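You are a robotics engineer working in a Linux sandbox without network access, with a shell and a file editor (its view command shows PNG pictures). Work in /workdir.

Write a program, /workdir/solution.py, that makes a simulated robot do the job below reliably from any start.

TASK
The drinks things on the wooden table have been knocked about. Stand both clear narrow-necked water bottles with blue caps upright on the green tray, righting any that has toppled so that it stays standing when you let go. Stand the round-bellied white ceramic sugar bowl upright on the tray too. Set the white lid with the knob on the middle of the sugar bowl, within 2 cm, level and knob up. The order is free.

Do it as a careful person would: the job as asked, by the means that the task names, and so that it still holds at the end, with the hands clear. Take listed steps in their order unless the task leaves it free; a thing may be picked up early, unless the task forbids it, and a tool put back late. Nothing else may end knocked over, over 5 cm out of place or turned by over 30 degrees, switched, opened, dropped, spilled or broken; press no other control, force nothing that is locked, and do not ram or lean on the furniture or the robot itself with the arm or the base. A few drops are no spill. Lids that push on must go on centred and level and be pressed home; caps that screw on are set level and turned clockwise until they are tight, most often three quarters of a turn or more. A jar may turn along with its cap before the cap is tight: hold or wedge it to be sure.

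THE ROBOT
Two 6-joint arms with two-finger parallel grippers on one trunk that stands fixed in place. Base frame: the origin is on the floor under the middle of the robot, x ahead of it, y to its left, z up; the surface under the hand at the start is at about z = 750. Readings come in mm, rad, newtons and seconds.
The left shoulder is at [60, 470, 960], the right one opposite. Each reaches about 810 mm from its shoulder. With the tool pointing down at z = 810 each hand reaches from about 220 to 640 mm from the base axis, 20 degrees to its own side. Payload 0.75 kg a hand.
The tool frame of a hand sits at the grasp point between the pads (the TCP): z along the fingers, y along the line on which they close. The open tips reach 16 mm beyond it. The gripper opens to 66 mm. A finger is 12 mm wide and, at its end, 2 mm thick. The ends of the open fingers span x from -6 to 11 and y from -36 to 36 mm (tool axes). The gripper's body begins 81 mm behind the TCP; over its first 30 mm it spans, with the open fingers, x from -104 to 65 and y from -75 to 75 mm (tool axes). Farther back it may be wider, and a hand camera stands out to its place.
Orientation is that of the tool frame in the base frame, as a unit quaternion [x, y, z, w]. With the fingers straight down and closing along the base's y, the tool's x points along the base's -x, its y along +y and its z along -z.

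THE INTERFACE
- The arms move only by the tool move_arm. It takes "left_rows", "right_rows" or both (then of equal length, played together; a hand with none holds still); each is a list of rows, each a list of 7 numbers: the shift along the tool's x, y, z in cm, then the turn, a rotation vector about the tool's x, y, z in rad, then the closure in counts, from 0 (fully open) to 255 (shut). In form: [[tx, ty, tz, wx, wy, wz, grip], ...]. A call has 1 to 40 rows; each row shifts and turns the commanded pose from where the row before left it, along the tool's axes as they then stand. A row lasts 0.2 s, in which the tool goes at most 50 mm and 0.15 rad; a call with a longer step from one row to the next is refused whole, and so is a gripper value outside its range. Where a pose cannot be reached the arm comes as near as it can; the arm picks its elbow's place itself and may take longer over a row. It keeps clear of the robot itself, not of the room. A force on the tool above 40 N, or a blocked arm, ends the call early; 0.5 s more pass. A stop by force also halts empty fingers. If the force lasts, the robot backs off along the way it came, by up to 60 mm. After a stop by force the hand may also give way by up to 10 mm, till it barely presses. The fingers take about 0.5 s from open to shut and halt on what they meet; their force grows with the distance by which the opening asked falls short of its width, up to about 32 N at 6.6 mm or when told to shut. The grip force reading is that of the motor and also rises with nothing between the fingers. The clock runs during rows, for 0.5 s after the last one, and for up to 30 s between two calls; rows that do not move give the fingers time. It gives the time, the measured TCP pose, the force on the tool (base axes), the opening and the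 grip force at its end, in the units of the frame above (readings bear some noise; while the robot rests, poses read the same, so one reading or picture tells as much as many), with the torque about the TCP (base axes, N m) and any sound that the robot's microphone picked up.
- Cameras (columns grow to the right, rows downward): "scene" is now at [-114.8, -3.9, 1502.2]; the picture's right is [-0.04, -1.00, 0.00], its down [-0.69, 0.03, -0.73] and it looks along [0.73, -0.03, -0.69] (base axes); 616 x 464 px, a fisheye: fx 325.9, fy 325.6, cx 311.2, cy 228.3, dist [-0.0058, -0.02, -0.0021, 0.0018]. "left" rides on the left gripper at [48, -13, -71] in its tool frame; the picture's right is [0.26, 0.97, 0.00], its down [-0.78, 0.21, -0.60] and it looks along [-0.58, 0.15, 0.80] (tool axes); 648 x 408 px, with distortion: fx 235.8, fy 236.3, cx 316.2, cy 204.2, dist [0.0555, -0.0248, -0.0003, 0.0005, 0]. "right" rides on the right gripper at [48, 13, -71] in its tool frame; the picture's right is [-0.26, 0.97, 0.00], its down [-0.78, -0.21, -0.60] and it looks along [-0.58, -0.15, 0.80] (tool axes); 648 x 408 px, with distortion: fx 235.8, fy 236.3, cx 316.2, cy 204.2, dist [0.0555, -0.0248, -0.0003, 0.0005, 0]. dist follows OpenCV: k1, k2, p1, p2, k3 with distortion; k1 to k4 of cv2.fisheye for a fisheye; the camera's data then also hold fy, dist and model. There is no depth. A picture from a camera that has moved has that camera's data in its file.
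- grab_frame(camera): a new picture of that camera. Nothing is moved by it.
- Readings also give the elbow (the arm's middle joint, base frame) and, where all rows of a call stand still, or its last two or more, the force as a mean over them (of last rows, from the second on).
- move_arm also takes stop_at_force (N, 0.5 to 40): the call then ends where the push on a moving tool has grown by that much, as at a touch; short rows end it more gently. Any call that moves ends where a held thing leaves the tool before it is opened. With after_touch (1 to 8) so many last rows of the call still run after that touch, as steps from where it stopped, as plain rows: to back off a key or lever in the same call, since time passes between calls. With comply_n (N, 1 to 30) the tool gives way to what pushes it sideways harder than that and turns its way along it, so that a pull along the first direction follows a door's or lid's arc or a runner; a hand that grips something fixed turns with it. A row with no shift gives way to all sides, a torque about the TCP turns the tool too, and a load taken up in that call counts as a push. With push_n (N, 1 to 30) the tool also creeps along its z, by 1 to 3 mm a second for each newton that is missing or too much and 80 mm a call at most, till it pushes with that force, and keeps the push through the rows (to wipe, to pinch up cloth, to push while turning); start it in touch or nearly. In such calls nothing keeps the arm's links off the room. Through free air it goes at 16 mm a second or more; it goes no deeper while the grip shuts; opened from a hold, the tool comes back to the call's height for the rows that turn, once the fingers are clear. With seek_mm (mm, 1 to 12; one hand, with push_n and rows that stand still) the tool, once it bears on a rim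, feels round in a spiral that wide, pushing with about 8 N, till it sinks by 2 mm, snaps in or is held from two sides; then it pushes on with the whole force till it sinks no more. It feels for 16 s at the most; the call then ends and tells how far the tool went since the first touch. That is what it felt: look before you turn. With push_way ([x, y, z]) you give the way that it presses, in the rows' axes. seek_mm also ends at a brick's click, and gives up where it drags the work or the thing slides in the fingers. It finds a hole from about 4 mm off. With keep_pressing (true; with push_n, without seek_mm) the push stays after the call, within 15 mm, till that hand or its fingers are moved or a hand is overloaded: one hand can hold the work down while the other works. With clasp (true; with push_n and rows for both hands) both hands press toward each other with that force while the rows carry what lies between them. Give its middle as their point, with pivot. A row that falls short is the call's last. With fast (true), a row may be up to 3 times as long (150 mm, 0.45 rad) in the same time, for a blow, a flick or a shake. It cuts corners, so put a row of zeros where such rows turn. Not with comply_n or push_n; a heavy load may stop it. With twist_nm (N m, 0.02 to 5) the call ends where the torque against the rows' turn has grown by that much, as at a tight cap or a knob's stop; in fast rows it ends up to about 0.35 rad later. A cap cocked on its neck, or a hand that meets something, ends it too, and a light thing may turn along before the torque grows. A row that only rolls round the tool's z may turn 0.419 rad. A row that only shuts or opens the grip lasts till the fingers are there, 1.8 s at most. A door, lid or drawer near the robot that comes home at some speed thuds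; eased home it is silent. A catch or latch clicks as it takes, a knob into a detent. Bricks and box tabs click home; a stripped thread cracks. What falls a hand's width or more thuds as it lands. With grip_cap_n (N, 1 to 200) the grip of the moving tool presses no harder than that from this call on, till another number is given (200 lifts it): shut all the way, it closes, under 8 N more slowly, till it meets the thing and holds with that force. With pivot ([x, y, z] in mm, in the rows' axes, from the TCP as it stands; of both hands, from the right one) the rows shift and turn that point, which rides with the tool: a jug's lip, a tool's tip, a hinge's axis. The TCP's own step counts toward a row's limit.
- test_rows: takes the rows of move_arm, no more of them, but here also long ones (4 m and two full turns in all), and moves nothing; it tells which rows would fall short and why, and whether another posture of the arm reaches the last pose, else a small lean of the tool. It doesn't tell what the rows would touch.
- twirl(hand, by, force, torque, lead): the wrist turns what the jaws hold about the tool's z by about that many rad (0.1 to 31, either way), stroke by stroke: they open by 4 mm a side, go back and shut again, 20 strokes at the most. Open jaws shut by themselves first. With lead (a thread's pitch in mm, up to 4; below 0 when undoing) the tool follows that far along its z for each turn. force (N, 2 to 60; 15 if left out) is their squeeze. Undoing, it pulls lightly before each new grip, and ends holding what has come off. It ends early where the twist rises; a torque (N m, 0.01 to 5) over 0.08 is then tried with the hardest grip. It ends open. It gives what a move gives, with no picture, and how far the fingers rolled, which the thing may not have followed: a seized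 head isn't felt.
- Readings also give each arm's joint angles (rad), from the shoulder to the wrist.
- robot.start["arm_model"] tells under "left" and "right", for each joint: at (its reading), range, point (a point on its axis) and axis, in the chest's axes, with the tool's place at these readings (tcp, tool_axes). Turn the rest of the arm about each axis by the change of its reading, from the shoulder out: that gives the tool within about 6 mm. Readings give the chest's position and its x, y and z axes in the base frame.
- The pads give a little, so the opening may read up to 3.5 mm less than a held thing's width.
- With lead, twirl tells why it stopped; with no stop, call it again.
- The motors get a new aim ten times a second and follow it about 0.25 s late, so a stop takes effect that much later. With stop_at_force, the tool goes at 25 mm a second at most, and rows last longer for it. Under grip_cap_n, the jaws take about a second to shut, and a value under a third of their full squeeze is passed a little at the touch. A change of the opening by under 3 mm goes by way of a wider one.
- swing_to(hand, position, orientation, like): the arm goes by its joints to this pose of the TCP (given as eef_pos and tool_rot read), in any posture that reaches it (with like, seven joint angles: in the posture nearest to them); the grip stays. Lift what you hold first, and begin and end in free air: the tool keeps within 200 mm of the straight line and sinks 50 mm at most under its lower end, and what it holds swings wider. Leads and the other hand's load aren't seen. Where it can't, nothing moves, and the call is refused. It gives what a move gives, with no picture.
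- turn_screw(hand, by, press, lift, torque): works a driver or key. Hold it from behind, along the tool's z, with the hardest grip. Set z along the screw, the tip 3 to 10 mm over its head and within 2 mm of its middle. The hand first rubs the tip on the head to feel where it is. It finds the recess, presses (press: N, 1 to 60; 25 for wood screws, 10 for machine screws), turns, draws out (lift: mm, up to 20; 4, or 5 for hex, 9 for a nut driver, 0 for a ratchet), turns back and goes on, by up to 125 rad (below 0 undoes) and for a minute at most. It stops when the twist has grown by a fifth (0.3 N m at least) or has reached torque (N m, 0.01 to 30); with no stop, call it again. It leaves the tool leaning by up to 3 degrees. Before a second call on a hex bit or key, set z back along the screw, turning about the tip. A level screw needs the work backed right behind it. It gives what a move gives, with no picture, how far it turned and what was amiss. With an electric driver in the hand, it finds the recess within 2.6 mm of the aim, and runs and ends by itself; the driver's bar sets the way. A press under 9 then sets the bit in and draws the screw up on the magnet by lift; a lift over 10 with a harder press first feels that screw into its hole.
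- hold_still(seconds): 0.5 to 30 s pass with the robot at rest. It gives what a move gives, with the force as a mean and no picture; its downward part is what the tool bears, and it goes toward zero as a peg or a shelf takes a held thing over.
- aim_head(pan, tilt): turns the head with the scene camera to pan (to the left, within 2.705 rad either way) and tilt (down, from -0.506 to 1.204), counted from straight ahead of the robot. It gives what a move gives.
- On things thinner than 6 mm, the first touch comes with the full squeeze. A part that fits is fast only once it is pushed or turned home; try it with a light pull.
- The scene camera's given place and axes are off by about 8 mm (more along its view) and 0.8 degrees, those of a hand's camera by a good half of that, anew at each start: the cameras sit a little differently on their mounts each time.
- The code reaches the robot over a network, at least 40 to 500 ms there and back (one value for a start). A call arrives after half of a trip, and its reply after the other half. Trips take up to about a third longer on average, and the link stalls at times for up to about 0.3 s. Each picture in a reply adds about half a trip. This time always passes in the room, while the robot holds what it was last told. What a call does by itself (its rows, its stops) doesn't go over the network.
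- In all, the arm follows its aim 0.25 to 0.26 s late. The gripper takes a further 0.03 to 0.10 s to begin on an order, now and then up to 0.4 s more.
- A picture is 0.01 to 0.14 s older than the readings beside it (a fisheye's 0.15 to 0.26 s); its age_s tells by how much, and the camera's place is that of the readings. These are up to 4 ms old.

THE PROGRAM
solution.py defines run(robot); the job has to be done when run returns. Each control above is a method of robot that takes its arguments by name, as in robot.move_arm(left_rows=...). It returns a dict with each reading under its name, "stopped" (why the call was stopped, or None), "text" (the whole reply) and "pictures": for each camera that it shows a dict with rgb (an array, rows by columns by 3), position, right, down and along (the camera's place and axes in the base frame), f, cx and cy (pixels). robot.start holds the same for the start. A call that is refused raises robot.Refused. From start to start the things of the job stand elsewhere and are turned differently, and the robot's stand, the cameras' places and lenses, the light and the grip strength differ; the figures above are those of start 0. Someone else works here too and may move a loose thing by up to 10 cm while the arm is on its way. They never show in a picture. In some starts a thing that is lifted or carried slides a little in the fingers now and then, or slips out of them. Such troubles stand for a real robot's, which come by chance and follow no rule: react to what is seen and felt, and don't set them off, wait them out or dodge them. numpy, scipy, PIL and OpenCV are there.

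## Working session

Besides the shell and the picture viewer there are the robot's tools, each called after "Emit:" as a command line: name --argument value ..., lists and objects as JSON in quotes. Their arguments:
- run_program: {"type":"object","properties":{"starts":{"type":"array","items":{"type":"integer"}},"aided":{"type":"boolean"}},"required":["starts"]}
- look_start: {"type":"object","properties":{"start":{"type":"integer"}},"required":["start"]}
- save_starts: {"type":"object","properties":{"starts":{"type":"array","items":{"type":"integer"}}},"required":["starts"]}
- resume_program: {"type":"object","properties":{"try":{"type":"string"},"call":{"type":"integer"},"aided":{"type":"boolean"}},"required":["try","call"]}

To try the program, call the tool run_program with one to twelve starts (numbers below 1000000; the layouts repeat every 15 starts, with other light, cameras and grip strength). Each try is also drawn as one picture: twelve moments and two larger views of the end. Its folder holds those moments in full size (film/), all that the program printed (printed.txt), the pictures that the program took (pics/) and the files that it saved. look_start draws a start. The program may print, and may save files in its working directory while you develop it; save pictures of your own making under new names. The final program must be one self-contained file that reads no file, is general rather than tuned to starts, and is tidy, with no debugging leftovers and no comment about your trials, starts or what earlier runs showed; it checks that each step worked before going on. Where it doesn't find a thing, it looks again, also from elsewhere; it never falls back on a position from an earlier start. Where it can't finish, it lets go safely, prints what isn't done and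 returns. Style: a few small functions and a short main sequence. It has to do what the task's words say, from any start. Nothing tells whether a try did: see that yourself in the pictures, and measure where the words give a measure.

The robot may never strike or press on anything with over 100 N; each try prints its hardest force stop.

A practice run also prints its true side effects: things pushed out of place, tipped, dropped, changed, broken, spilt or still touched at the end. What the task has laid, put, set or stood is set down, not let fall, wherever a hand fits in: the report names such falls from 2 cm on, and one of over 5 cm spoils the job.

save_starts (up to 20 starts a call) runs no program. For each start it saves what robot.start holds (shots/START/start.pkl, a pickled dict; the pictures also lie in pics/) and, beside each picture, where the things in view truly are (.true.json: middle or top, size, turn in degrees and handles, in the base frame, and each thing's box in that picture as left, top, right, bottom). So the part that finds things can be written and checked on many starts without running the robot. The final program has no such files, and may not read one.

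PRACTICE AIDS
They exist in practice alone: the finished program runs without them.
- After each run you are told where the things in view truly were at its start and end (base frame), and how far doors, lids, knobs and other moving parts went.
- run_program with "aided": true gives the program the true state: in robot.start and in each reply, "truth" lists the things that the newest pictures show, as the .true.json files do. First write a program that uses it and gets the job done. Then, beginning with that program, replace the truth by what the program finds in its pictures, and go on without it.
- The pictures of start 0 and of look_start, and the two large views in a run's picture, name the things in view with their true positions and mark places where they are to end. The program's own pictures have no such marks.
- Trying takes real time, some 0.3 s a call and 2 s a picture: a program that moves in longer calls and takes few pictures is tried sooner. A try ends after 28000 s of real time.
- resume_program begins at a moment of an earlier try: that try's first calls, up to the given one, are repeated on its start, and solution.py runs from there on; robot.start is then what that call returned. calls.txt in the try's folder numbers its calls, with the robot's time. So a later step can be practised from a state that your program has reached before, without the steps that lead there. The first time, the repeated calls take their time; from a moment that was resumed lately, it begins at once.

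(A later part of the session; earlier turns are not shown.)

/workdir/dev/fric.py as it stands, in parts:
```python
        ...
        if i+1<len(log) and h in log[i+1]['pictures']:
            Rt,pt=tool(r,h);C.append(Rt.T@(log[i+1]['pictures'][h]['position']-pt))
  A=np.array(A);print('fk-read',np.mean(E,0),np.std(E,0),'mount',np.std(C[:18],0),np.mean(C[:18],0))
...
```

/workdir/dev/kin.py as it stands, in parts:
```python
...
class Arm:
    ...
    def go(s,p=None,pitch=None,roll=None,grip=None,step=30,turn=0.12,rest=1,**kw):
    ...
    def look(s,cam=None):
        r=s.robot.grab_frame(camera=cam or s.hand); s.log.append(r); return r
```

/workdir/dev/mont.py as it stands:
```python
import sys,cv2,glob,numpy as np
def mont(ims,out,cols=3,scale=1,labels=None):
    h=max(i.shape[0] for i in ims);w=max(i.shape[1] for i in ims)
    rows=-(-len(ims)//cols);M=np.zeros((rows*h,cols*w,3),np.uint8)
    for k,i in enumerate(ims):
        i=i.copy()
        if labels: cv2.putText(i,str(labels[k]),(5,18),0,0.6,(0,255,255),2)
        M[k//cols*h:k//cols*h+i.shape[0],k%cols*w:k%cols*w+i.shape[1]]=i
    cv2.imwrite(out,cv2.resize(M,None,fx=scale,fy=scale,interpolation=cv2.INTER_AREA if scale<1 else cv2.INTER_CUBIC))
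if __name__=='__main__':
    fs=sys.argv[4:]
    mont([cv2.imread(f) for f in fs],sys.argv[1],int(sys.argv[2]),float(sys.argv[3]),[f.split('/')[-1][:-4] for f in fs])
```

```bash
cd /workdir; mkdir -p src; cat > src/a_head.py <<'EOF'
"""Stand both water bottles and the sugar bowl on the tray, and put the lid on the bowl.

Things are found by fitting their known outlines to the pictures. The same outlines calibrate the
cameras and the joints at the start. Each round surveys the table and moves one thing.
Lengths are in mm, angles in rad, places in the base frame.
"""
from dataclasses import dataclass, replace

import cv2
import numpy as np
from scipy import ndimage
from scipy.spatial.transform import Rotation

TABLE = 750.0
UP = np.array([0.0, 0.0, 1.0])
SHOULDERS = {"left": np.array([60.0, 470.0, 960.0]), "right": np.array([60.0, -470.0, 960.0])}


class Trouble(Exception):
    """A step did not work; the table has to be surveyed again."""


# ---------------------------------------------------------------- geometry

def turn(vector):
    return Rotation.from_rotvec(vector).as_matrix()


def unit(v):
    return v / (np.linalg.norm(v, axis=-1, keepdims=True) + 1e-9)


def frame(axes=np.eye(3), origin=(0, 0, 0)):
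    matrix = np.eye(4)
    matrix[:3, :3], matrix[:3, 3] = axes, origin
    return matrix


def nudge(six):
    """The frame of a shift and a rotation vector."""
    return frame(turn(six[3:]), six[:3])


def apply(matrix, points):
    return np.asarray(points) @ matrix[:3, :3].T + matrix[:3, 3]


def grid(*ranges):
    return np.stack(np.meshgrid(*ranges, indexing="ij"), -1).astype(float)


def solve(misfit, spread, guess, noise, rounds=3):
    """Robust least squares, with a prior of the given spread about zero."""
    x = np.array(guess, float)
    for _ in range(rounds):
        error = misfit(x)
        slopes = np.array([misfit(x + step) - error for step in np.diag(spread / 100)]).T * 100
        move = np.zeros(len(x))
        for _ in range(4):
            weighted = slopes.T / (noise ** 2 + (error + slopes @ move) ** 2) / 4
            move = -np.linalg.solve(weighted @ slopes + np.eye(len(x)), weighted @ error + x / spread)
        x += move * spread
    return x


EOF
cat > src/b_things.py <<'EOF'
# ---------------------------------------------------------------- the things

# Profiles are (radius, height) about a thing's origin: its foot, or the middle of a bottle's cap.
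PROFILES = {
    "bowl": [(28.4, 0), (38.6, 16), (43, 26), (44.5, 33), (44, 40), (42, 46), (39.2, 62), (38.5, 65)],
    "lid": [(39.2, 8), (36.5, 11.3)],
    "bottle": [(15.6, -12), (14.9, 5), (13.8, 6.5)],
}
COLOURS = {"bowl": "white", "lid": "white", "bottle": "blue", "tray": "green"}
TRAY_HALF, TRAY_FLOOR, TRAY_RIM = np.array([185.0, 130.0]), 4.0, 22.0
BOWL_HEIGHT, LID_SEAT, KNOB = 65.0, 58.0, 31.5
CAP_HEIGHT, BOTTLE_RADIUS, LABEL = 209.5, 32.0, (95.0, 140.0)


def ring(radius, height, count=72):
    a = np.arange(count) * 2 * np.pi / count
    return np.c_[radius * np.cos(a), radius * np.sin(a), np.full(count, height)]


def tray_edge(inset, height):
    corners = ring(30 - inset, height)
    corners[:, :2] += np.where(corners[:, :2] > 0, 1, -1) * (TRAY_HALF - 30)
    return corners


SHAPES = {kind: np.vstack([ring(*circle) for circle in profile]) for kind, profile in PROFILES.items()}
SHAPES["tray"] = np.vstack([tray_edge(0, TRAY_RIM), tray_edge(12, 2)])


@dataclass(eq=False)
class Thing:
    kind: str
    pose: np.ndarray
    score: float = 0.0

    @property
    def at(self):
        return self.pose[:3, 3]

    @property
    def axis(self):
        return self.pose[:3, 2]

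    @property
    def upright(self):
        return self.axis[2] > 0.7


def lying(heading):
    """The axes of a bottle that lies with its cap toward this heading."""
    return turn(UP * heading) @ turn([0, np.pi / 2, 0])


EOF
cat > src/c_vision.py <<'EOF'
# ---------------------------------------------------------------- seeing

class View:
    """A picture with its camera's pose and lens, and the part of it that no finger hides."""

    def __init__(self, picture):
        self.picture = picture
        axes = np.array([picture["right"], picture["down"], picture["along"]]).T
        self.pose = frame(Rotation.from_matrix(axes).as_matrix(), picture["position"])
        r, g, b = picture["rgb"].astype(np.float32).transpose(2, 0, 1)
        self.layers = {"white": np.minimum(r, b), "blue": b - r, "green": 150 * (g - r) / (g + r + 10),
                       "dark": -60 * np.log(np.maximum(r, b) + 30), "label": b,
                       "clear": np.pad(np.ones_like(r)[3:-3, 3:-3], 3)}

    def project(self, points, pose=None):
        pose = self.pose if pose is None else pose
        q, k, lens = (points - pose[:3, 3]) @ pose[:3, :3], self.picture["dist"], self.picture
        r = np.hypot(q[..., 0], q[..., 1]) + 1e-9
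        if lens["model"] == "fisheye":
            t = np.arctan2(r, q[..., 2])
            bent = t * np.polyval([*k[::-1], 1], t * t)
        else:
            t = r / np.maximum(q[..., 2], r / 2.2)
            bent = t * np.polyval([k[4], k[1], k[0], 1], t * t)
        return q[..., :2] * (bent / r)[..., None] * [lens["f"], lens["fy"]] + [lens["cx"], lens["cy"]]

    def read(self, layer, pixels):
        mode = "constant" if layer == "clear" else "nearest"
        return ndimage.map_coordinates(self.layers[layer], [pixels[..., 1], pixels[..., 0]], order=1, mode=mode)

    def hide(self, points):
        hull = cv2.convexHull(self.project(points).round().astype(np.int32))
        cv2.fillConvexPoly(self.layers["clear"], hull, 0)
        cv2.polylines(self.layers["clear"], [hull], True, 0, 5)


@dataclass
class Trace:
    """Points on a model's outline, and the edges in a picture that belong to them."""
    view: View
    points: np.ndarray
    pixels: np.ndarray
    normals: np.ndarray
    visible: float

    def misfit(self, pose, camera=None):
        return ((self.view.project(apply(pose, self.points), camera) - self.pixels) * self.normals).sum(1)


def outline(view, shape, pose, count=64):
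    """Points of a convex shape's outline, running clockwise in the picture, and their tangents."""
    q = apply(np.linalg.inv(view.pose) @ pose, shape)
    flat = q[:, :2] / np.maximum(q[:, 2:], 20)
    hull = cv2.convexHull(flat.astype(np.float32) * 1000, returnPoints=False)[:, 0]
    hull = np.r_[hull, hull[0]]
    way = np.r_[0, np.cumsum(np.linalg.norm(np.diff(flat[hull], axis=0), axis=1) + 1e-9)]
    place = np.interp((np.arange(count) + 0.5) / count * way[-1], way, np.arange(len(hull)))
    start = shape[hull[place.astype(int)]]
    sides = shape[hull[place.astype(int) + 1]] - start
    return start + place[:, None] % 1 * sides, unit(sides)


def trace(view, layer, pose, points, tangents, reach):
    """Look across an outline, this many pixels either way, for the steepest fall of a layer."""
    pixels = view.project(apply(pose, points))
    along = unit(view.project(apply(pose, points + 0.1 * tangents)) - pixels)
    normals = np.c_[along[:, 1], -along[:, 0]]
    steps = np.arange(-reach - 1, reach + 1.1, 0.25)
    values = view.read(layer, pixels[:, None] + steps[:, None] * normals[:, None])
    fall = -4 * ndimage.gaussian_filter1d(values, 3, order=1)[:, 3:-3]
    best = fall.argmax(1)
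    edges = pixels + steps[3 + best, None] * normals
    clear = (view.read("clear", pixels) > 0.99) & (view.read("clear", edges) > 0.99)
    good = clear & (fall.max(1) > 5) & (best > 0) & (best < fall.shape[1] - 1)
    return Trace(view, points[good], edges[good], normals[good], clear.sum())


def trace_thing(view, thing, reach=2.5):
    return trace(view, COLOURS[thing.kind], thing.pose, *outline(view, SHAPES[thing.kind], thing.pose), reach)


def fit(view, thing, spread, doubt=6.0):
    """Move a thing by up to about `doubt` till its outline lies on the picture's edges.

    `spread` tells how freely it may shift and turn along the base axes. Its score becomes the
    share of its visible outline that has an edge."""
    def moved(six):
        return frame(turn(six[3:]) @ thing.pose[:3, :3], thing.at + six[:3])

    pixel = np.linalg.norm(thing.at - view.pose[:3, 3]) / view.picture["f"]
    six, spread = np.zeros(6), np.maximum(spread, 1e-4)
    for reach in np.geomspace(max(doubt / pixel, 2.5), 2, 4):
        found = trace_thing(view, replace(thing, pose=moved(six)), reach)
        six = solve(lambda x: found.misfit(moved(x)), spread, six, reach / 5, rounds=2)
    close = np.exp(-(found.misfit(moved(six)) / (0.6 + 0.4 / pixel)) ** 2)
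    return Thing(thing.kind, moved(six), close.sum() / max(found.visible, 32))


def likely_places(view, kind, places, count):
    """Of a 5 mm grid of places, those where a round thing's outline has the most contrast."""
    sight = unit(places - view.pose[:3, 3])[..., None, :]
    across = unit(np.cross(sight, UP))
    a = np.arange(16)[:, None] * np.pi / 8
    outward = np.cos(a) * across + np.sin(a) * np.cross(sight, across)
    profile = np.array(PROFILES[kind])
    extent = np.stack([np.hypot(outward[..., 0], outward[..., 1]), outward[..., 2]], -1) @ profile.T
    circle = profile[extent.argmax(-1)]
    edge = places[..., None, :] + circle[..., :1] * unit(outward * [1, 1, 0]) + circle[..., 1:] * UP
    inner, outer = view.project(edge - 5 * outward), view.project(edge + 5 * outward)
    clear = view.read("clear", inner) * view.read("clear", outer)
    contrast = view.read(COLOURS[kind], inner) - view.read(COLOURS[kind], outer)
    score = (np.tanh(contrast / 60) * clear).sum(-1) / np.maximum(clear.sum(-1), 11)
    peaks = (score == ndimage.maximum_filter(score, 5)) & (score > 0.25)
    return places[peaks][np.argsort(-score[peaks])[:count]]


def label_contrast(view, cap, axes):
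    """How much a label stands out, for a bottle with its cap here and each of these axes."""
    sight = unit(cap - axes * np.mean(LABEL) - view.pose[:3, 3])
    across = unit(np.cross(axes, sight))
    facing = np.cross(axes, across)

    def brightness(downs, sides):
        down, side = grid(downs, sides).reshape(-1, 2).T[:, :, None, None]
        bulge = np.sqrt(np.maximum(BOTTLE_RADIUS ** 2 - side ** 2, 0))
        return view.read("label", view.project(cap - down * axes + side * across + bulge * facing)).mean(0)

    band, width = np.linspace(LABEL[0] + 5, LABEL[1] - 5, 5), np.linspace(-26, 26, 7)
    around = brightness([LABEL[0] - 12, LABEL[1] + 12], width) + brightness(band, [-40, 40])
    return brightness(band, width) - around / 2


EOF
cat > dev/mk.sh <<'EOF'
#!/bin/bash
cd /workdir; cat src/[a-z]_*.py > dev/main.py
EOF
chmod +x dev/mk.sh; dev/mk.sh
cat > solution.py <<'EOF'
import sys,os,pickle
sys.path.insert(0,'/workdir/dev')
from kin import *
def run(robot):
    log=[robot.start]
    L,R=Arm(robot,'left',log),Arm(robot,'right',log)
    r=robot.aim_head(pan=0,tilt=0.95)
    R.go(R.p*[1,1,0]+[0,0,1080]);L.go(L.p*[1,1,0]+[0,0,1120])
    L.go([300,470,1130],pitch=0.2,roll=0)
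    R.go([300,-470,1130],roll=0,pitch=0.2);R.look('scene')
    for p,a,b in [([290,280,1050],0,0),([280,130,1040],0.1,0),([330,260,1030],1.35,2.9),([330,260,1030],1.35,-2.9)]:
        L.go(p,a,b);L.look()
    L.go([300,470,1130],pitch=0.2,roll=0)
    for p,a,b in [([260,-240,1090],0,0),([280,-50,1050],0.1,0),([280,-260,1050],1.3,2.9),([280,-260,1050],1.3,-2.9)]:
        R.go(p,a,b);R.look()
    pickle.dump(log,open('log.pkl','wb'))
EOF
```

```text
(no output)
```

Emit:
run_program --starts '[1,3,4,6,9,10,11,12]' --aided true

```text
start 1: the program ran to its end; ended at 71 s after 26 calls; force stops 0; side effects: none; picture: runs/005_start1/film.png
truly, at the start (base frame, mm): water bottle middle [340.0, -50.0, 782.0], turned 1.0 degrees; canteen tray top [582.0, 230.0, 754.0], turned 90.0 degrees; water bottle middle [281.0, -176.0, 856.0], turned 42.0 degrees; sugar bowl middle [308.0, 323.0, 782.0], turned 153.0 degrees; sugar bowl lid middle [351.0, 98.0, 768.0], turned -90.0 degrees; lid middle [281.0, -176.0, 960.0], turned 42.0 degrees; lid middle [343.0, -153.0, 782.0], turned 1.0 degrees; paper cup middle [270.0, 540.0, 805.0], turned -110.0 degrees; small basket lid middle [500.0, 746.0, 1036.0], turned -88.0 degrees; near box clip middle [624.0, 602.0, 911.0], turned to -0.0 degrees (shut 0.0, open 100.0); small lidded basket middle [500.0, 746.0, 992.0], turned -88.0 degrees; medium basket lid middle [500.0, 738.0, 948.0], turned -94.0 degrees; cup lid middle [478.0, -190.0, 765.0], turned -68.0 degrees; cup lid middle [478.0, -190.0, 759.0], turned 75.0 degrees; medium lidded basket middle [500.0, 738.0, 898.0], turned -94.0 degrees; cup lid middle [481.0, -252.0, 782.0], turned -161.0 degrees
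truly, at the end (base frame, mm): water bottle middle [340.0, -50.0, 782.0], turned 1.0 degrees; canteen tray top [582.0, 230.0, 754.0], turned 90.0 degrees; water bottle middle [281.0, -176.0, 856.0], turned 42.0 degrees; sugar bowl middle [308.0, 323.0, 782.0], turned 153.0 degrees; sugar bowl lid middle [351.0, 98.0, 768.0], turned -90.0 degrees; lid middle [281.0, -176.0, 960.0], turned 42.0 degrees; lid middle [343.0, -153.0, 782.0], turned 1.0 degrees; cup lid middle [481.0, -252.0, 782.0], turned -161.0 degrees; cup lid middle [478.0, -285.0, 759.0], turned 123.0 degrees; cup lid middle [478.0, -190.0, 765.0], turned -68.0 degrees; cup lid middle [478.0, -190.0, 759.0], turned 75.0 degrees; paper cup middle [270.0, 540.0, 805.0], turned -110.0 degrees; small basket lid middle [500.0, 746.0, 1036.0], turned -88.0 degrees; cup lid middle [553.0, -310.0, 778.0], turned -22.0 degrees; cup lid middle [582.0, -274.0, 799.0], turned -157.0 degrees; cup lid middle [567.0, -216.0, 771.0], turned -166.0 degrees
truly, parts that move: near box clip turns from 0 (shut) to 100 (open) degrees: -0 at the start, -0 to -0 on the way, -0 at the end

start 3: the program ran to its end; ended at 73 s after 26 calls; force stops 0; side effects: none; picture: runs/005_start3/film.png
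truly, at the start (base frame, mm): water bottle middle [340.0, -100.0, 782.0], turned 1.0 degrees; canteen tray top [679.0, 165.0, 754.0], turned 14.0 degrees; water bottle middle [241.0, -334.0, 856.0], turned -161.0 degrees; sugar bowl middle [280.0, 215.0, 782.0], turned 166.0 degrees; sugar bowl lid middle [351.0, 48.0, 768.0], turned -90.0 degrees; lid middle [343.0, -203.0, 782.0], turned 1.0 degrees; lid middle [241.0, -334.0, 960.0], turned -161.0 degrees; cup lid middle [478.0, -240.0, 765.0], turned -68.0 degrees; cup lid middle [478.0, -240.0, 759.0], turned 75.0 degrees; cup lid middle [481.0, -302.0, 782.0], turned -161.0 degrees; cup lid middle [609.0, -183.0, 765.0], turned -143.0 degrees; paper cup middle [270.0, 490.0, 805.0], turned -110.0 degrees; cup lid middle [609.0, -183.0, 759.0], turned 141.0 degrees; cup lid middle [567.0, -266.0, 771.0], turned -166.0 degrees; cup lid middle [478.0, -335.0, 759.0], turned 123.0 degrees; cup lid middle [582.0, -324.0, 799.0], turned -157.0 degrees
truly, at the end (base frame, mm): water bottle middle [340.0, -100.0, 782.0], turned 1.0 degrees; canteen tray top [679.0, 165.0, 754.0], turned 14.0 degrees; water bottle middle [241.0, -334.0, 856.0], turned -161.0 degrees; sugar bowl middle [280.0, 215.0, 782.0], turned 166.0 degrees; sugar bowl lid middle [351.0, 48.0, 768.0], turned -90.0 degrees; lid middle [241.0, -334.0, 960.0], turned -161.0 degrees; lid middle [343.0, -203.0, 782.0], turned 1.0 degrees; small basket lid middle [500.0, 696.0, 1036.0], turned -88.0 degrees; cup lid middle [481.0, -302.0, 782.0], turned -161.0 degrees; paper cup middle [270.0, 490.0, 805.0], turned -110.0 degrees; cup lid middle [478.0, -240.0, 765.0], turned -68.0 degrees; small lidded basket middle [500.0, 696.0, 992.0],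 turned -88.0 degrees; cup lid middle [478.0, -240.0, 759.0], turned 75.0 degrees; cup lid middle [478.0, -335.0, 759.0], turned 123.0 degrees; medium basket lid middle [500.0, 688.0, 948.0], turned -94.0 degrees; paper cup middle [250.0, 650.0, 805.0], turned -90.0 degrees
truly, parts that move: near box clip turns from 0 (shut) to 100 (open) degrees: -0 at the start, -0 to -0 on the way, -0 at the end

start 4: the program ran to its end; ended at 77 s after 26 calls; force stops 0; side effects: water bottle tipped; picture: runs/005_start4/film.png
truly, at the start (base frame, mm): water bottle middle [340.0, 0.0, 782.0], turned 1.0 degrees; canteen tray top [576.0, 266.0, 754.0], turned -88.0 degrees; water bottle middle [235.0, -287.0, 856.0], turned 144.0 degrees; sugar bowl middle [316.0, 372.0, 782.0], turned -84.0 degrees; sugar bowl lid middle [351.0, 148.0, 768.0], turned -90.0 degrees; lid middle [343.0, -103.0, 782.0], turned 1.0 degrees; cup lid middle [478.0, -140.0, 765.0], turned -68.0 degrees; cup lid middle [478.0, -140.0, 759.0], turned 75.0 degrees; cup lid middle [481.0, -202.0, 782.0], turned -161.0 degrees; paper cup middle [270.0, 590.0, 805.0], turned -110.0 degrees; near box clip middle [624.0, 652.0, 911.0], turned to -0.0 degrees (shut 0.0, open 100.0); small basket lid middle [500.0, 796.0, 1036.0], turned -88.0 degrees; cup lid middle [478.0, -235.0, 759.0], turned 123.0 degrees; cup lid middle [567.0, -166.0, 771.0], turned -166.0 degrees; cup lid middle [609.0, -83.0, 765.0], turned -143.0 degrees; small lidded basket middle [500.0, 796.0, 992.0], turned -88.0 degrees
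truly, at the end (base frame, mm): water bottle middle [340.0, 0.0, 782.0], turned 1.0 degrees; canteen tray top [576.0, 266.0, 754.0], turned -88.0 degrees; water bottle middle [317.0, -375.0, 782.0], turned -137.0 degrees; sugar bowl middle [316.0, 372.0, 782.0], turned -84.0 degrees; sugar bowl lid middle [351.0, 148.0, 768.0], turned -90.0 degrees; lid middle [343.0, -103.0, 782.0], turned 1.0 degrees; cup lid middle [481.0, -202.0, 782.0], turned -161.0 degrees; cup lid middle [478.0, -235.0, 759.0], turned 123.0 degrees; lid middle [387.0, -451.0, 782.0], turned -137.0 degrees; cup lid middle [478.0, -140.0, 765.0], turned -68.0 degrees; cup lid middle [478.0, -140.0, 759.0], turned 75.0 degrees; cup lid middle [553.0, -260.0, 778.0], turned -22.0 degrees; cup lid middle [478.0, -435.0, 765.0], turned -110.0 degrees; cup lid middle [478.0, -435.0, 759.0], turned -83.0 degrees; paper cup middle [270.0, 590.0, 805.0], turned -110.0 degrees; cup lid middle [582.0, -224.0, 799.0], turned -157.0 degrees
truly, parts that move: near box clip turns from 0 (shut) to 100 (open) degrees: -0 at the start, -0 to -0 on the way, -0 at the end

start 6: the program ran to its end; ended at 73 s after 26 calls; force stops 0; side effects: none; picture: runs/005_start6/film.png
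truly, at the start (base frame, mm): water bottle middle [340.0, -50.0, 782.0], turned 1.0 degrees; canteen tray top [648.0, 127.0, 754.0], turned -2.0 degrees; water bottle middle [230.0, -199.0, 856.0], turned 146.0 degrees; sugar bowl middle [382.0, 380.0, 782.0], turned 61.0 degrees; sugar bowl lid middle [351.0, 98.0, 768.0], turned -90.0 degrees; lid middle [230.0, -199.0, 960.0], turned 146.0 degrees; lid middle [343.0, -153.0, 782.0], turned 1.0 degrees; cup lid middle [478.0, -190.0, 765.0], turned -68.0 degrees; cup lid middle [478.0, -190.0, 759.0], turned 75.0 degrees; cup lid middle [481.0, -252.0, 782.0], turned -161.0 degrees; cup lid middle [609.0, -133.0, 765.0], turned -143.0 degrees; cup lid middle [609.0, -133.0, 759.0], turned 141.0 degrees; cup lid middle [567.0, -216.0, 771.0], turned -166.0 degrees; cup lid middle [478.0, -285.0, 759.0], turned 123.0 degrees; paper cup middle [270.0, 540.0, 805.0], turned -110.0 degrees; cup lid middle [582.0, -274.0, 799.0], turned -157.0 degrees
truly, at the end (base frame, mm): water bottle middle [340.0, -50.0, 782.0], turned 1.0 degrees; canteen tray top [648.0, 127.0, 754.0], turned -2.0 degrees; water bottle middle [230.0, -199.0, 856.0], turned 146.0 degrees; sugar bowl middle [382.0, 380.0, 782.0], turned 61.0 degrees; sugar bowl lid middle [351.0, 98.0, 768.0], turned -90.0 degrees; lid middle [230.0, -199.0, 960.0], turned 146.0 degrees; lid middle [343.0, -153.0, 782.0], turned 1.0 degrees; cup lid middle [481.0, -252.0, 782.0], turned -161.0 degrees; cup lid middle [478.0, -285.0, 759.0], turned 123.0 degrees; cup lid middle [478.0, -190.0, 765.0], turned -68.0 degrees; cup lid middle [478.0, -190.0, 759.0], turned 75.0 degrees; paper cup middle [270.0, 540.0, 805.0], turned -110.0 degrees; cup lid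 middle [553.0, -310.0, 778.0], turned -22.0 degrees; cup lid middle [582.0, -274.0, 799.0], turned -157.0 degrees; small basket lid middle [500.0, 746.0, 1036.0], turned -88.0 degrees; cup lid middle [567.0, -216.0, 771.0], turned -166.0 degrees

start 9: the program ran to its end; ended at 85 s after 26 calls; force stops 0; side effects: none; picture: runs/005_start9/film.png
truly, at the start (base frame, mm): water bottle middle [340.0, 0.0, 782.0], turned 1.0 degrees; canteen tray top [678.0, 219.0, 754.0], turned -173.0 degrees; water bottle middle [272.0, -43.0, 856.0], turned -72.0 degrees; sugar bowl middle [274.0, 359.0, 782.0], turned -7.0 degrees; sugar bowl lid middle [351.0, 148.0, 768.0], turned -90.0 degrees; lid middle [272.0, -43.0, 960.0], turned -72.0 degrees; lid middle [343.0, -103.0, 782.0], turned 1.0 degrees; cup lid middle [478.0, -140.0, 765.0], turned -68.0 degrees; cup lid middle [478.0, -140.0, 759.0], turned 75.0 degrees; cup lid middle [481.0, -202.0, 782.0], turned -161.0 degrees; cup lid middle [478.0, -235.0, 759.0], turned 123.0 degrees; paper cup middle [270.0, 590.0, 805.0], turned -110.0 degrees; cup lid middle [567.0, -166.0, 771.0], turned -166.0 degrees; cup lid middle [609.0, -83.0, 765.0], turned -143.0 degrees; cup lid middle [609.0, -83.0, 759.0], turned 141.0 degrees; cup lid middle [582.0, -224.0, 799.0], turned -157.0 degrees
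truly, at the end (base frame, mm): water bottle middle [340.0, 0.0, 782.0], turned 1.0 degrees; canteen tray top [678.0, 219.0, 754.0], turned -173.0 degrees; water bottle middle [272.0, -43.0, 856.0], turned -72.0 degrees; sugar bowl middle [274.0, 359.0, 782.0], turned -7.0 degrees; sugar bowl lid middle [351.0, 148.0, 768.0], turned -90.0 degrees; lid middle [272.0, -43.0, 960.0], turned -72.0 degrees; lid middle [343.0, -103.0, 782.0], turned 1.0 degrees; cup lid middle [481.0, -202.0, 782.0], turned -161.0 degrees; cup lid middle [478.0, -235.0, 759.0], turned 123.0 degrees; cup lid middle [478.0, -140.0, 765.0], turned -68.0 degrees; cup lid middle [478.0, -140.0, 759.0], turned 75.0 degrees; paper cup middle [270.0, 590.0, 805.0], turned -110.0 degrees; cup lid middle [553.0, -260.0, 778.0], turned -22.0 degrees; cup lid middle [478.0, -435.0, 765.0], turned -110.0 degrees; cup lid middle [478.0, -435.0, 759.0], turned -83.0 degrees; cup lid middle [582.0, -224.0, 799.0], turned -157.0 degrees

start 10: the program ran to its end; ended at 74 s after 26 calls; force stops 0; side effects: none; picture: runs/005_start10/film.png
truly, at the start (base frame, mm): water bottle middle [343.0, -49.0, 782.0], turned 2.0 degrees; canteen tray top [664.0, 148.0, 754.0], turned -7.0 degrees; water bottle middle [318.0, -188.0, 856.0], turned -96.0 degrees; sugar bowl middle [315.0, 279.0, 782.0], turned 28.0 degrees; sugar bowl lid middle [351.0, 98.0, 768.0], turned -90.0 degrees; lid middle [318.0, -188.0, 960.0], turned -96.0 degrees; lid middle [347.0, -153.0, 782.0], turned 2.0 degrees; near box clip middle [624.0, 602.0, 911.0], turned to -0.0 degrees (shut 0.0, open 100.0); paper cup middle [270.0, 540.0, 805.0], turned -110.0 degrees; cup lid middle [478.0,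 -190.0, 765.0], turned -68.0 degrees; cup lid middle [478.0, -190.0, 759.0], turned 75.0 degrees; canteen tray middle [664.0, 148.0, 761.0], turned -7.0 degrees; power bank middle [772.0, 512.0, 930.0], turned -163.0 degrees; cup lid middle [481.0, -252.0, 782.0], turned -161.0 degrees; cup lid middle [478.0, -285.0, 759.0], turned 123.0 degrees; small basket lid middle [500.0, 746.0, 1036.0], turned -88.0 degrees
truly, at the end (base frame, mm): water bottle middle [343.0, -49.0, 782.0], turned 2.0 degrees; canteen tray top [664.0, 148.0, 754.0], turned -7.0 degrees; water bottle middle [318.0, -188.0, 856.0], turned -96.0 degrees; sugar bowl middle [315.0, 279.0, 782.0], turned 28.0 degrees; sugar bowl lid middle [351.0, 98.0, 768.0], turned -90.0 degrees; lid middle [318.0, -188.0, 960.0], turned -96.0 degrees; lid middle [347.0, -153.0, 782.0], turned 2.0 degrees; cup lid middle [481.0, -252.0, 782.0], turned -161.0 degrees; paper cup middle [270.0, 540.0, 805.0], turned -110.0 degrees; cup lid middle [478.0, -285.0, 759.0], turned 123.0 degrees; cup lid middle [478.0, -190.0, 765.0], turned -68.0 degrees; cup lid middle [478.0, -190.0, 759.0], turned 75.0 degrees; small basket lid middle [500.0, 746.0, 1036.0], turned -88.0 degrees; small lidded basket middle [500.0, 746.0, 992.0], turned -88.0 degrees; cup lid middle [553.0, -310.0, 778.0], turned -22.0 degrees; medium basket lid middle [500.0, 738.0, 948.0], turned -94.0 degrees
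truly, parts that move: near box clip turns from 0 (shut) to 100 (open) degrees: -0 at the start, -0 to -0 on the way, -0 at the end

start 11: the program ran to its end; ended at 73 s after 26 calls; force stops 0; side effects: none; picture: runs/005_start11/film.png
truly, at the start (base frame, mm): water bottle middle [416.0, -50.0, 782.0], turned -170.0 degrees; canteen tray top [714.0, 215.0, 754.0], turned -176.0 degrees; water bottle middle [366.0, -139.0, 856.0], turned 165.0 degrees; sugar bowl middle [300.0, 385.0, 782.0], turned -44.0 degrees; sugar bowl lid middle [401.0, 100.0, 768.0], turned -91.0 degrees; lid middle [366.0, -139.0, 960.0], turned 165.0 degrees; lid middle [435.0, -152.0, 782.0], turned -170.0 degrees; paper cup middle [320.0, 540.0, 805.0], turned -110.0 degrees; cup lid middle [528.0, -190.0, 765.0], turned -68.0 degrees; cup lid middle [528.0, -190.0, 759.0], turned 75.0 degrees; cup lid middle [531.0, -252.0, 782.0], turned -161.0 degrees; near box clip middle [674.0, 602.0, 911.0], turned to -0.0 degrees (shut 0.0, open 100.0); paper cup middle [300.0, 700.0, 805.0], turned -90.0 degrees
truly, at the end (base frame, mm): water bottle middle [416.0, -50.0, 782.0], turned -170.0 degrees; canteen tray top [714.0, 215.0, 754.0], turned -176.0 degrees; water bottle middle [366.0, -139.0, 856.0], turned 165.0 degrees; sugar bowl middle [300.0, 385.0, 782.0], turned -44.0 degrees; sugar bowl lid middle [401.0, 100.0, 768.0], turned -91.0 degrees; lid middle [366.0, -139.0, 960.0], turned 165.0 degrees; lid middle [435.0, -152.0, 782.0], turned -170.0 degrees; cup lid middle [531.0, -252.0, 782.0], turned -161.0 degrees; paper cup middle [320.0, 540.0, 805.0], turned -110.0 degrees; cup lid middle [528.0, -285.0, 759.0], turned 123.0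 degrees; cup lid middle [528.0, -190.0, 765.0], turned -68.0 degrees; cup lid middle [528.0, -190.0, 759.0], turned 75.0 degrees; small basket lid middle [550.0, 746.0, 1036.0], turned -88.0 degrees; cup lid middle [603.0, -310.0, 778.0], turned -22.0 degrees; small lidded basket middle [550.0, 746.0, 992.0], turned -88.0 degrees; cup lid middle [632.0, -274.0, 799.0], turned -157.0 degrees
truly, parts that move: near box clip turns from 0 (shut) to 100 (open) degrees: -0 at the start, -0 to -0 on the way, -0 at the end

start 12: the program ran to its end; ended at 80 s after 26 calls; force stops 0; side effects: water bottle tipped; picture: runs/005_start12/film.png
truly, at the start (base frame, mm): water bottle middle [347.0, -49.0, 781.0], turned 3.0 degrees; canteen tray top [660.0, 206.0, 754.0], turned -105.0 degrees; water bottle middle [305.0, -133.0, 856.0], turned -105.0 degrees; sugar bowl middle [274.0, 417.0, 782.0], turned 68.0 degrees; sugar bowl lid middle [351.0, 98.0, 768.0], turned -90.0 degrees; lid middle [305.0, -133.0, 960.0], turned -105.0 degrees; lid middle [352.0, -153.0, 781.0], turned 3.0 degrees; cup lid middle [478.0, -190.0, 765.0], turned -68.0 degrees; cup lid middle [478.0, -190.0, 759.0], turned 75.0 degrees; paper cup middle [270.0, 540.0, 805.0], turned -110.0 degrees; cup lid middle [481.0, -252.0, 782.0], turned -161.0 degrees; cup lid middle [609.0, -133.0, 765.0], turned -143.0 degrees; cup lid middle [609.0, -133.0, 759.0], turned 141.0 degrees; cup lid middle [567.0, -216.0, 771.0], turned -166.0 degrees; cup lid middle [478.0, -285.0, 759.0], turned 123.0 degrees; near box clip middle [624.0, 602.0, 911.0], turned to -0.0 degrees (shut 0.0, open 100.0)
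truly, at the end (base frame, mm): water bottle middle [365.0, -48.0, 782.0], turned -176.0 degrees; canteen tray top [660.0, 206.0, 754.0], turned -105.0 degrees; water bottle middle [324.0, -264.0, 782.0], turned 174.0 degrees; sugar bowl middle [274.0, 417.0, 782.0], turned 68.0 degrees; sugar bowl lid middle [351.0, 98.0, 768.0], turned -90.0 degrees; lid middle [313.0, -367.0, 782.0], turned 174.0 degrees; lid middle [371.0, -151.0, 782.0], turned -176.0 degrees; cup lid middle [481.0, -252.0, 782.0], turned -161.0 degrees; cup lid middle [478.0, -285.0, 759.0], turned 123.0 degrees; cup lid middle [478.0, -190.0, 765.0], turned -68.0 degrees; cup lid middle [478.0, -190.0, 759.0], turned 75.0 degrees; cup lid middle [553.0, -310.0, 778.0], turned -22.0 degrees; cup lid middle [582.0, -274.0, 799.0], turned -157.0 degrees; paper cup middle [270.0, 540.0, 805.0], turned -110.0 degrees; cup lid middle [567.0, -216.0, 771.0], turned -166.0 degrees; cup lid middle [561.0, -332.0, 759.0], turned 4.0 degrees
truly, parts that move: near box clip turns from 0 (shut) to 100 (open) degrees: -0 at the start, -0 to -0 on the way, -0 at the end
```

```bash
cd /workdir; python3 -c "
import pickle,numpy as np
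np.set_printoptions(precision=2,suppress=True,linewidth=200)
for s in (4,12):
    log=pickle.load(open(f'runs/005_start{s}/log.pkl','rb'))
    for i,r in enumerate(log):
        b=[(t['centre'],t['tilt']) for t in r.get('truth',[]) if t['name']=='water bottle']
        if i<2 or 'cmd' in r and r['cmd'][0]=='right': print(s,i,r['clock'],r['right_eef_pos'],r['right_joint angles'],r['stopped'],b)
"; ls runs/005_start4/film;  python3 dev/mont.py v/a.png 4 0.6 runs/005_start4/film/0[0-3]* runs/005_start4/film/0[7-9]* runs/005_start4/film/10*
```

```text
4 0 0.0 [287.9, 30.7, 998.1] [1.143, 0.852, 0.0, 0.431, 0.0, 1.871, 1.143] None [([340.0, 0.0, 782.0], 90), ([235.0, -287.0, 856.0], 0)]
4 1 2.5 [287.4, 29.5, 1016.2] [1.143, 0.909, 0.0, 0.255, 0.0, 1.979, 1.143] None [([340.0, 0.0, 782.0], 90), ([235.0, -287.0, 856.0], 0)]
4 4 11.4 [300.9, -472.5, 1057.5] [-0.037, -0.522, 0.0, 2.079, 0.033, 1.389, -0.037] None [([340.0, 0.0, 782.0], 90), ([235.0, -287.0, 856.0], 0)]
4 15 52.1 [258.6, -243.7, 1022.7] [0.846, -0.195, 0.0, 1.911, 0.007, 1.408, -0.01] None [([340.0, 0.0, 782.0], 90), ([235.0, -287.0, 856.0], 0)]
4 17 54.9 [279.7, -52.7, 985.9] [1.087, 0.326, 0.0, 1.381, -0.002, 1.325, -0.002] None [([340.0, 0.0, 782.0], 90), ([235.0, -287.0, 856.0], 0)]
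4 19 64.0 [281.1, -259.7, 982.0] [0.754, -0.515, 0.0, 2.889, -0.021, -0.536, 2.923] None [([340.0, 0.0, 782.0], 90), ([235.0, -287.0, 856.0], 0)]
4 21 76.1 [279.7, -260.1, 983.4] [0.75, -0.52, 0.0, 2.896, -0.033, -0.55, -2.862] None [([340.0, 0.0, 782.0], 90), ([317.0, -375.0, 782.0], 90)]
12 0 0.0 [353.7, -0.5, 998.0] [1.012, 0.932, 0.0, 0.278, 0.0, 1.948, 1.011] None [([347.0, -49.0, 781.0], 90), ([305.0, -133.0, 856.0], 0)]
12 1 2.4 [353.7, -0.8, 995.4] [1.012, 0.97, 0.0, 0.206, 0.0, 1.99, 1.011] None [([347.0, -49.0, 781.0], 90), ([305.0, -133.0, 856.0], 0)]
12 4 12.2 [301.9, -472.9, 1047.3] [-0.035, -0.518, 0.0, 2.114, 0.03, 1.351, -0.04] None [([347.0, -49.0, 781.0], 90), ([305.0, -133.0, 856.0], 0)]
12 15 54.0 [259.0, -244.4, 1015.8] [0.845, -0.19, 0.0, 1.93, 0.005, 1.386, -0.01] None [([347.0, -49.0, 781.0], 90), ([305.0, -133.0, 856.0], 0)]
12 17 57.0 [282.1, -54.6, 983.9] [1.082, 0.318, 0.0, 1.403, -0.005, 1.3, -0.007] None [([348.0, -49.0, 781.0], 90), ([307.0, -115.0, 859.0], 10)]
12 19 66.6 [280.6, -260.3, 979.1] [0.75, -0.485, 0.0, 2.906, -0.023, -0.604, 2.918] None [([350.0, -49.0, 782.0], 90), ([304.0, -262.0, 782.0], 90)]
12 21 79.1 [280.7, -262.5, 976.9] [0.745, -0.482, 0.0, 2.913, -0.023, -0.614, -2.876] None [([365.0, -48.0, 782.0], 90), ([324.0, -264.0, 782.0], 90)]
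00_0s.png
01_6s.png
02_12s.png
03_12s.png
04_17s.png
05_27s.png
06_36s.png
07_48s.png
08_55s.png
09_64s.png
10_73s.png
11_77s.png
```

View /workdir/v/a.png

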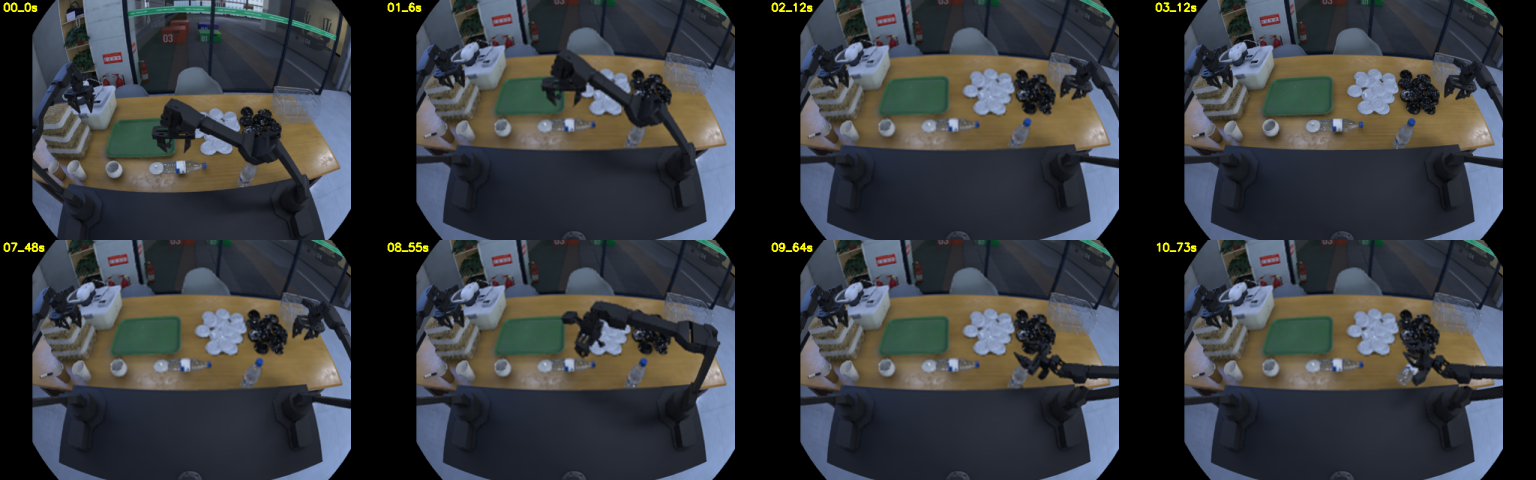

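```bash
cd /workdir; python3 -c "
import pickle
log=pickle.load(open(f'runs/005_start4/log.pkl','rb'))
print([l for l in log[1]['text'].split('\n') if not l.startswith(('left_','right_','chest'))], list(log[1].keys())[18:])
"
cat > dev/lab.py <<'EOF'
import sys,pickle; sys.path.insert(0,'dev')
from main import *
from mont import mont
ims=[]
for s in (1,3,4,6,9,10,11,12):
    log=pickle.load(open(f'runs/005_start{s}/log.pkl','rb'))
    pic=[r['pictures']['scene'] for r in log[1:] if 'scene' in r['pictures']][0]
    v=View(pic);G=grid(np.arange(950,150,-2.5),np.arange(700,-600,-2.5),[750.])[:,:,0]
    px=v.project(G).astype(np.float32)
    ims.append(cv2.remap(pic['rgb'][...,::-1],px[...,0],px[...,1],cv2.INTER_CUBIC))
mont(ims,'v/a.png',3,1.2)
EOF
python3 dev/lab.py
```

```text
['clock: 2.5', 'right hand out of reach, approached as far as the arm can: row 1 (row 1: the arm is stretched; short by 15.0 mm and 0.0 rad)', "right joints allow a turn about the tool's z of: [1.92, -4.189]", 'head pan, tilt: [0.002, 0.948]'] ['right_elbow', 'right hand out of reach, approached as far as the arm can', "right joints allow a turn about the tool's z of", 'chest position', 'chest axes', 'head pan, tilt', 'truth', 'pictures', 'cmd']
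```

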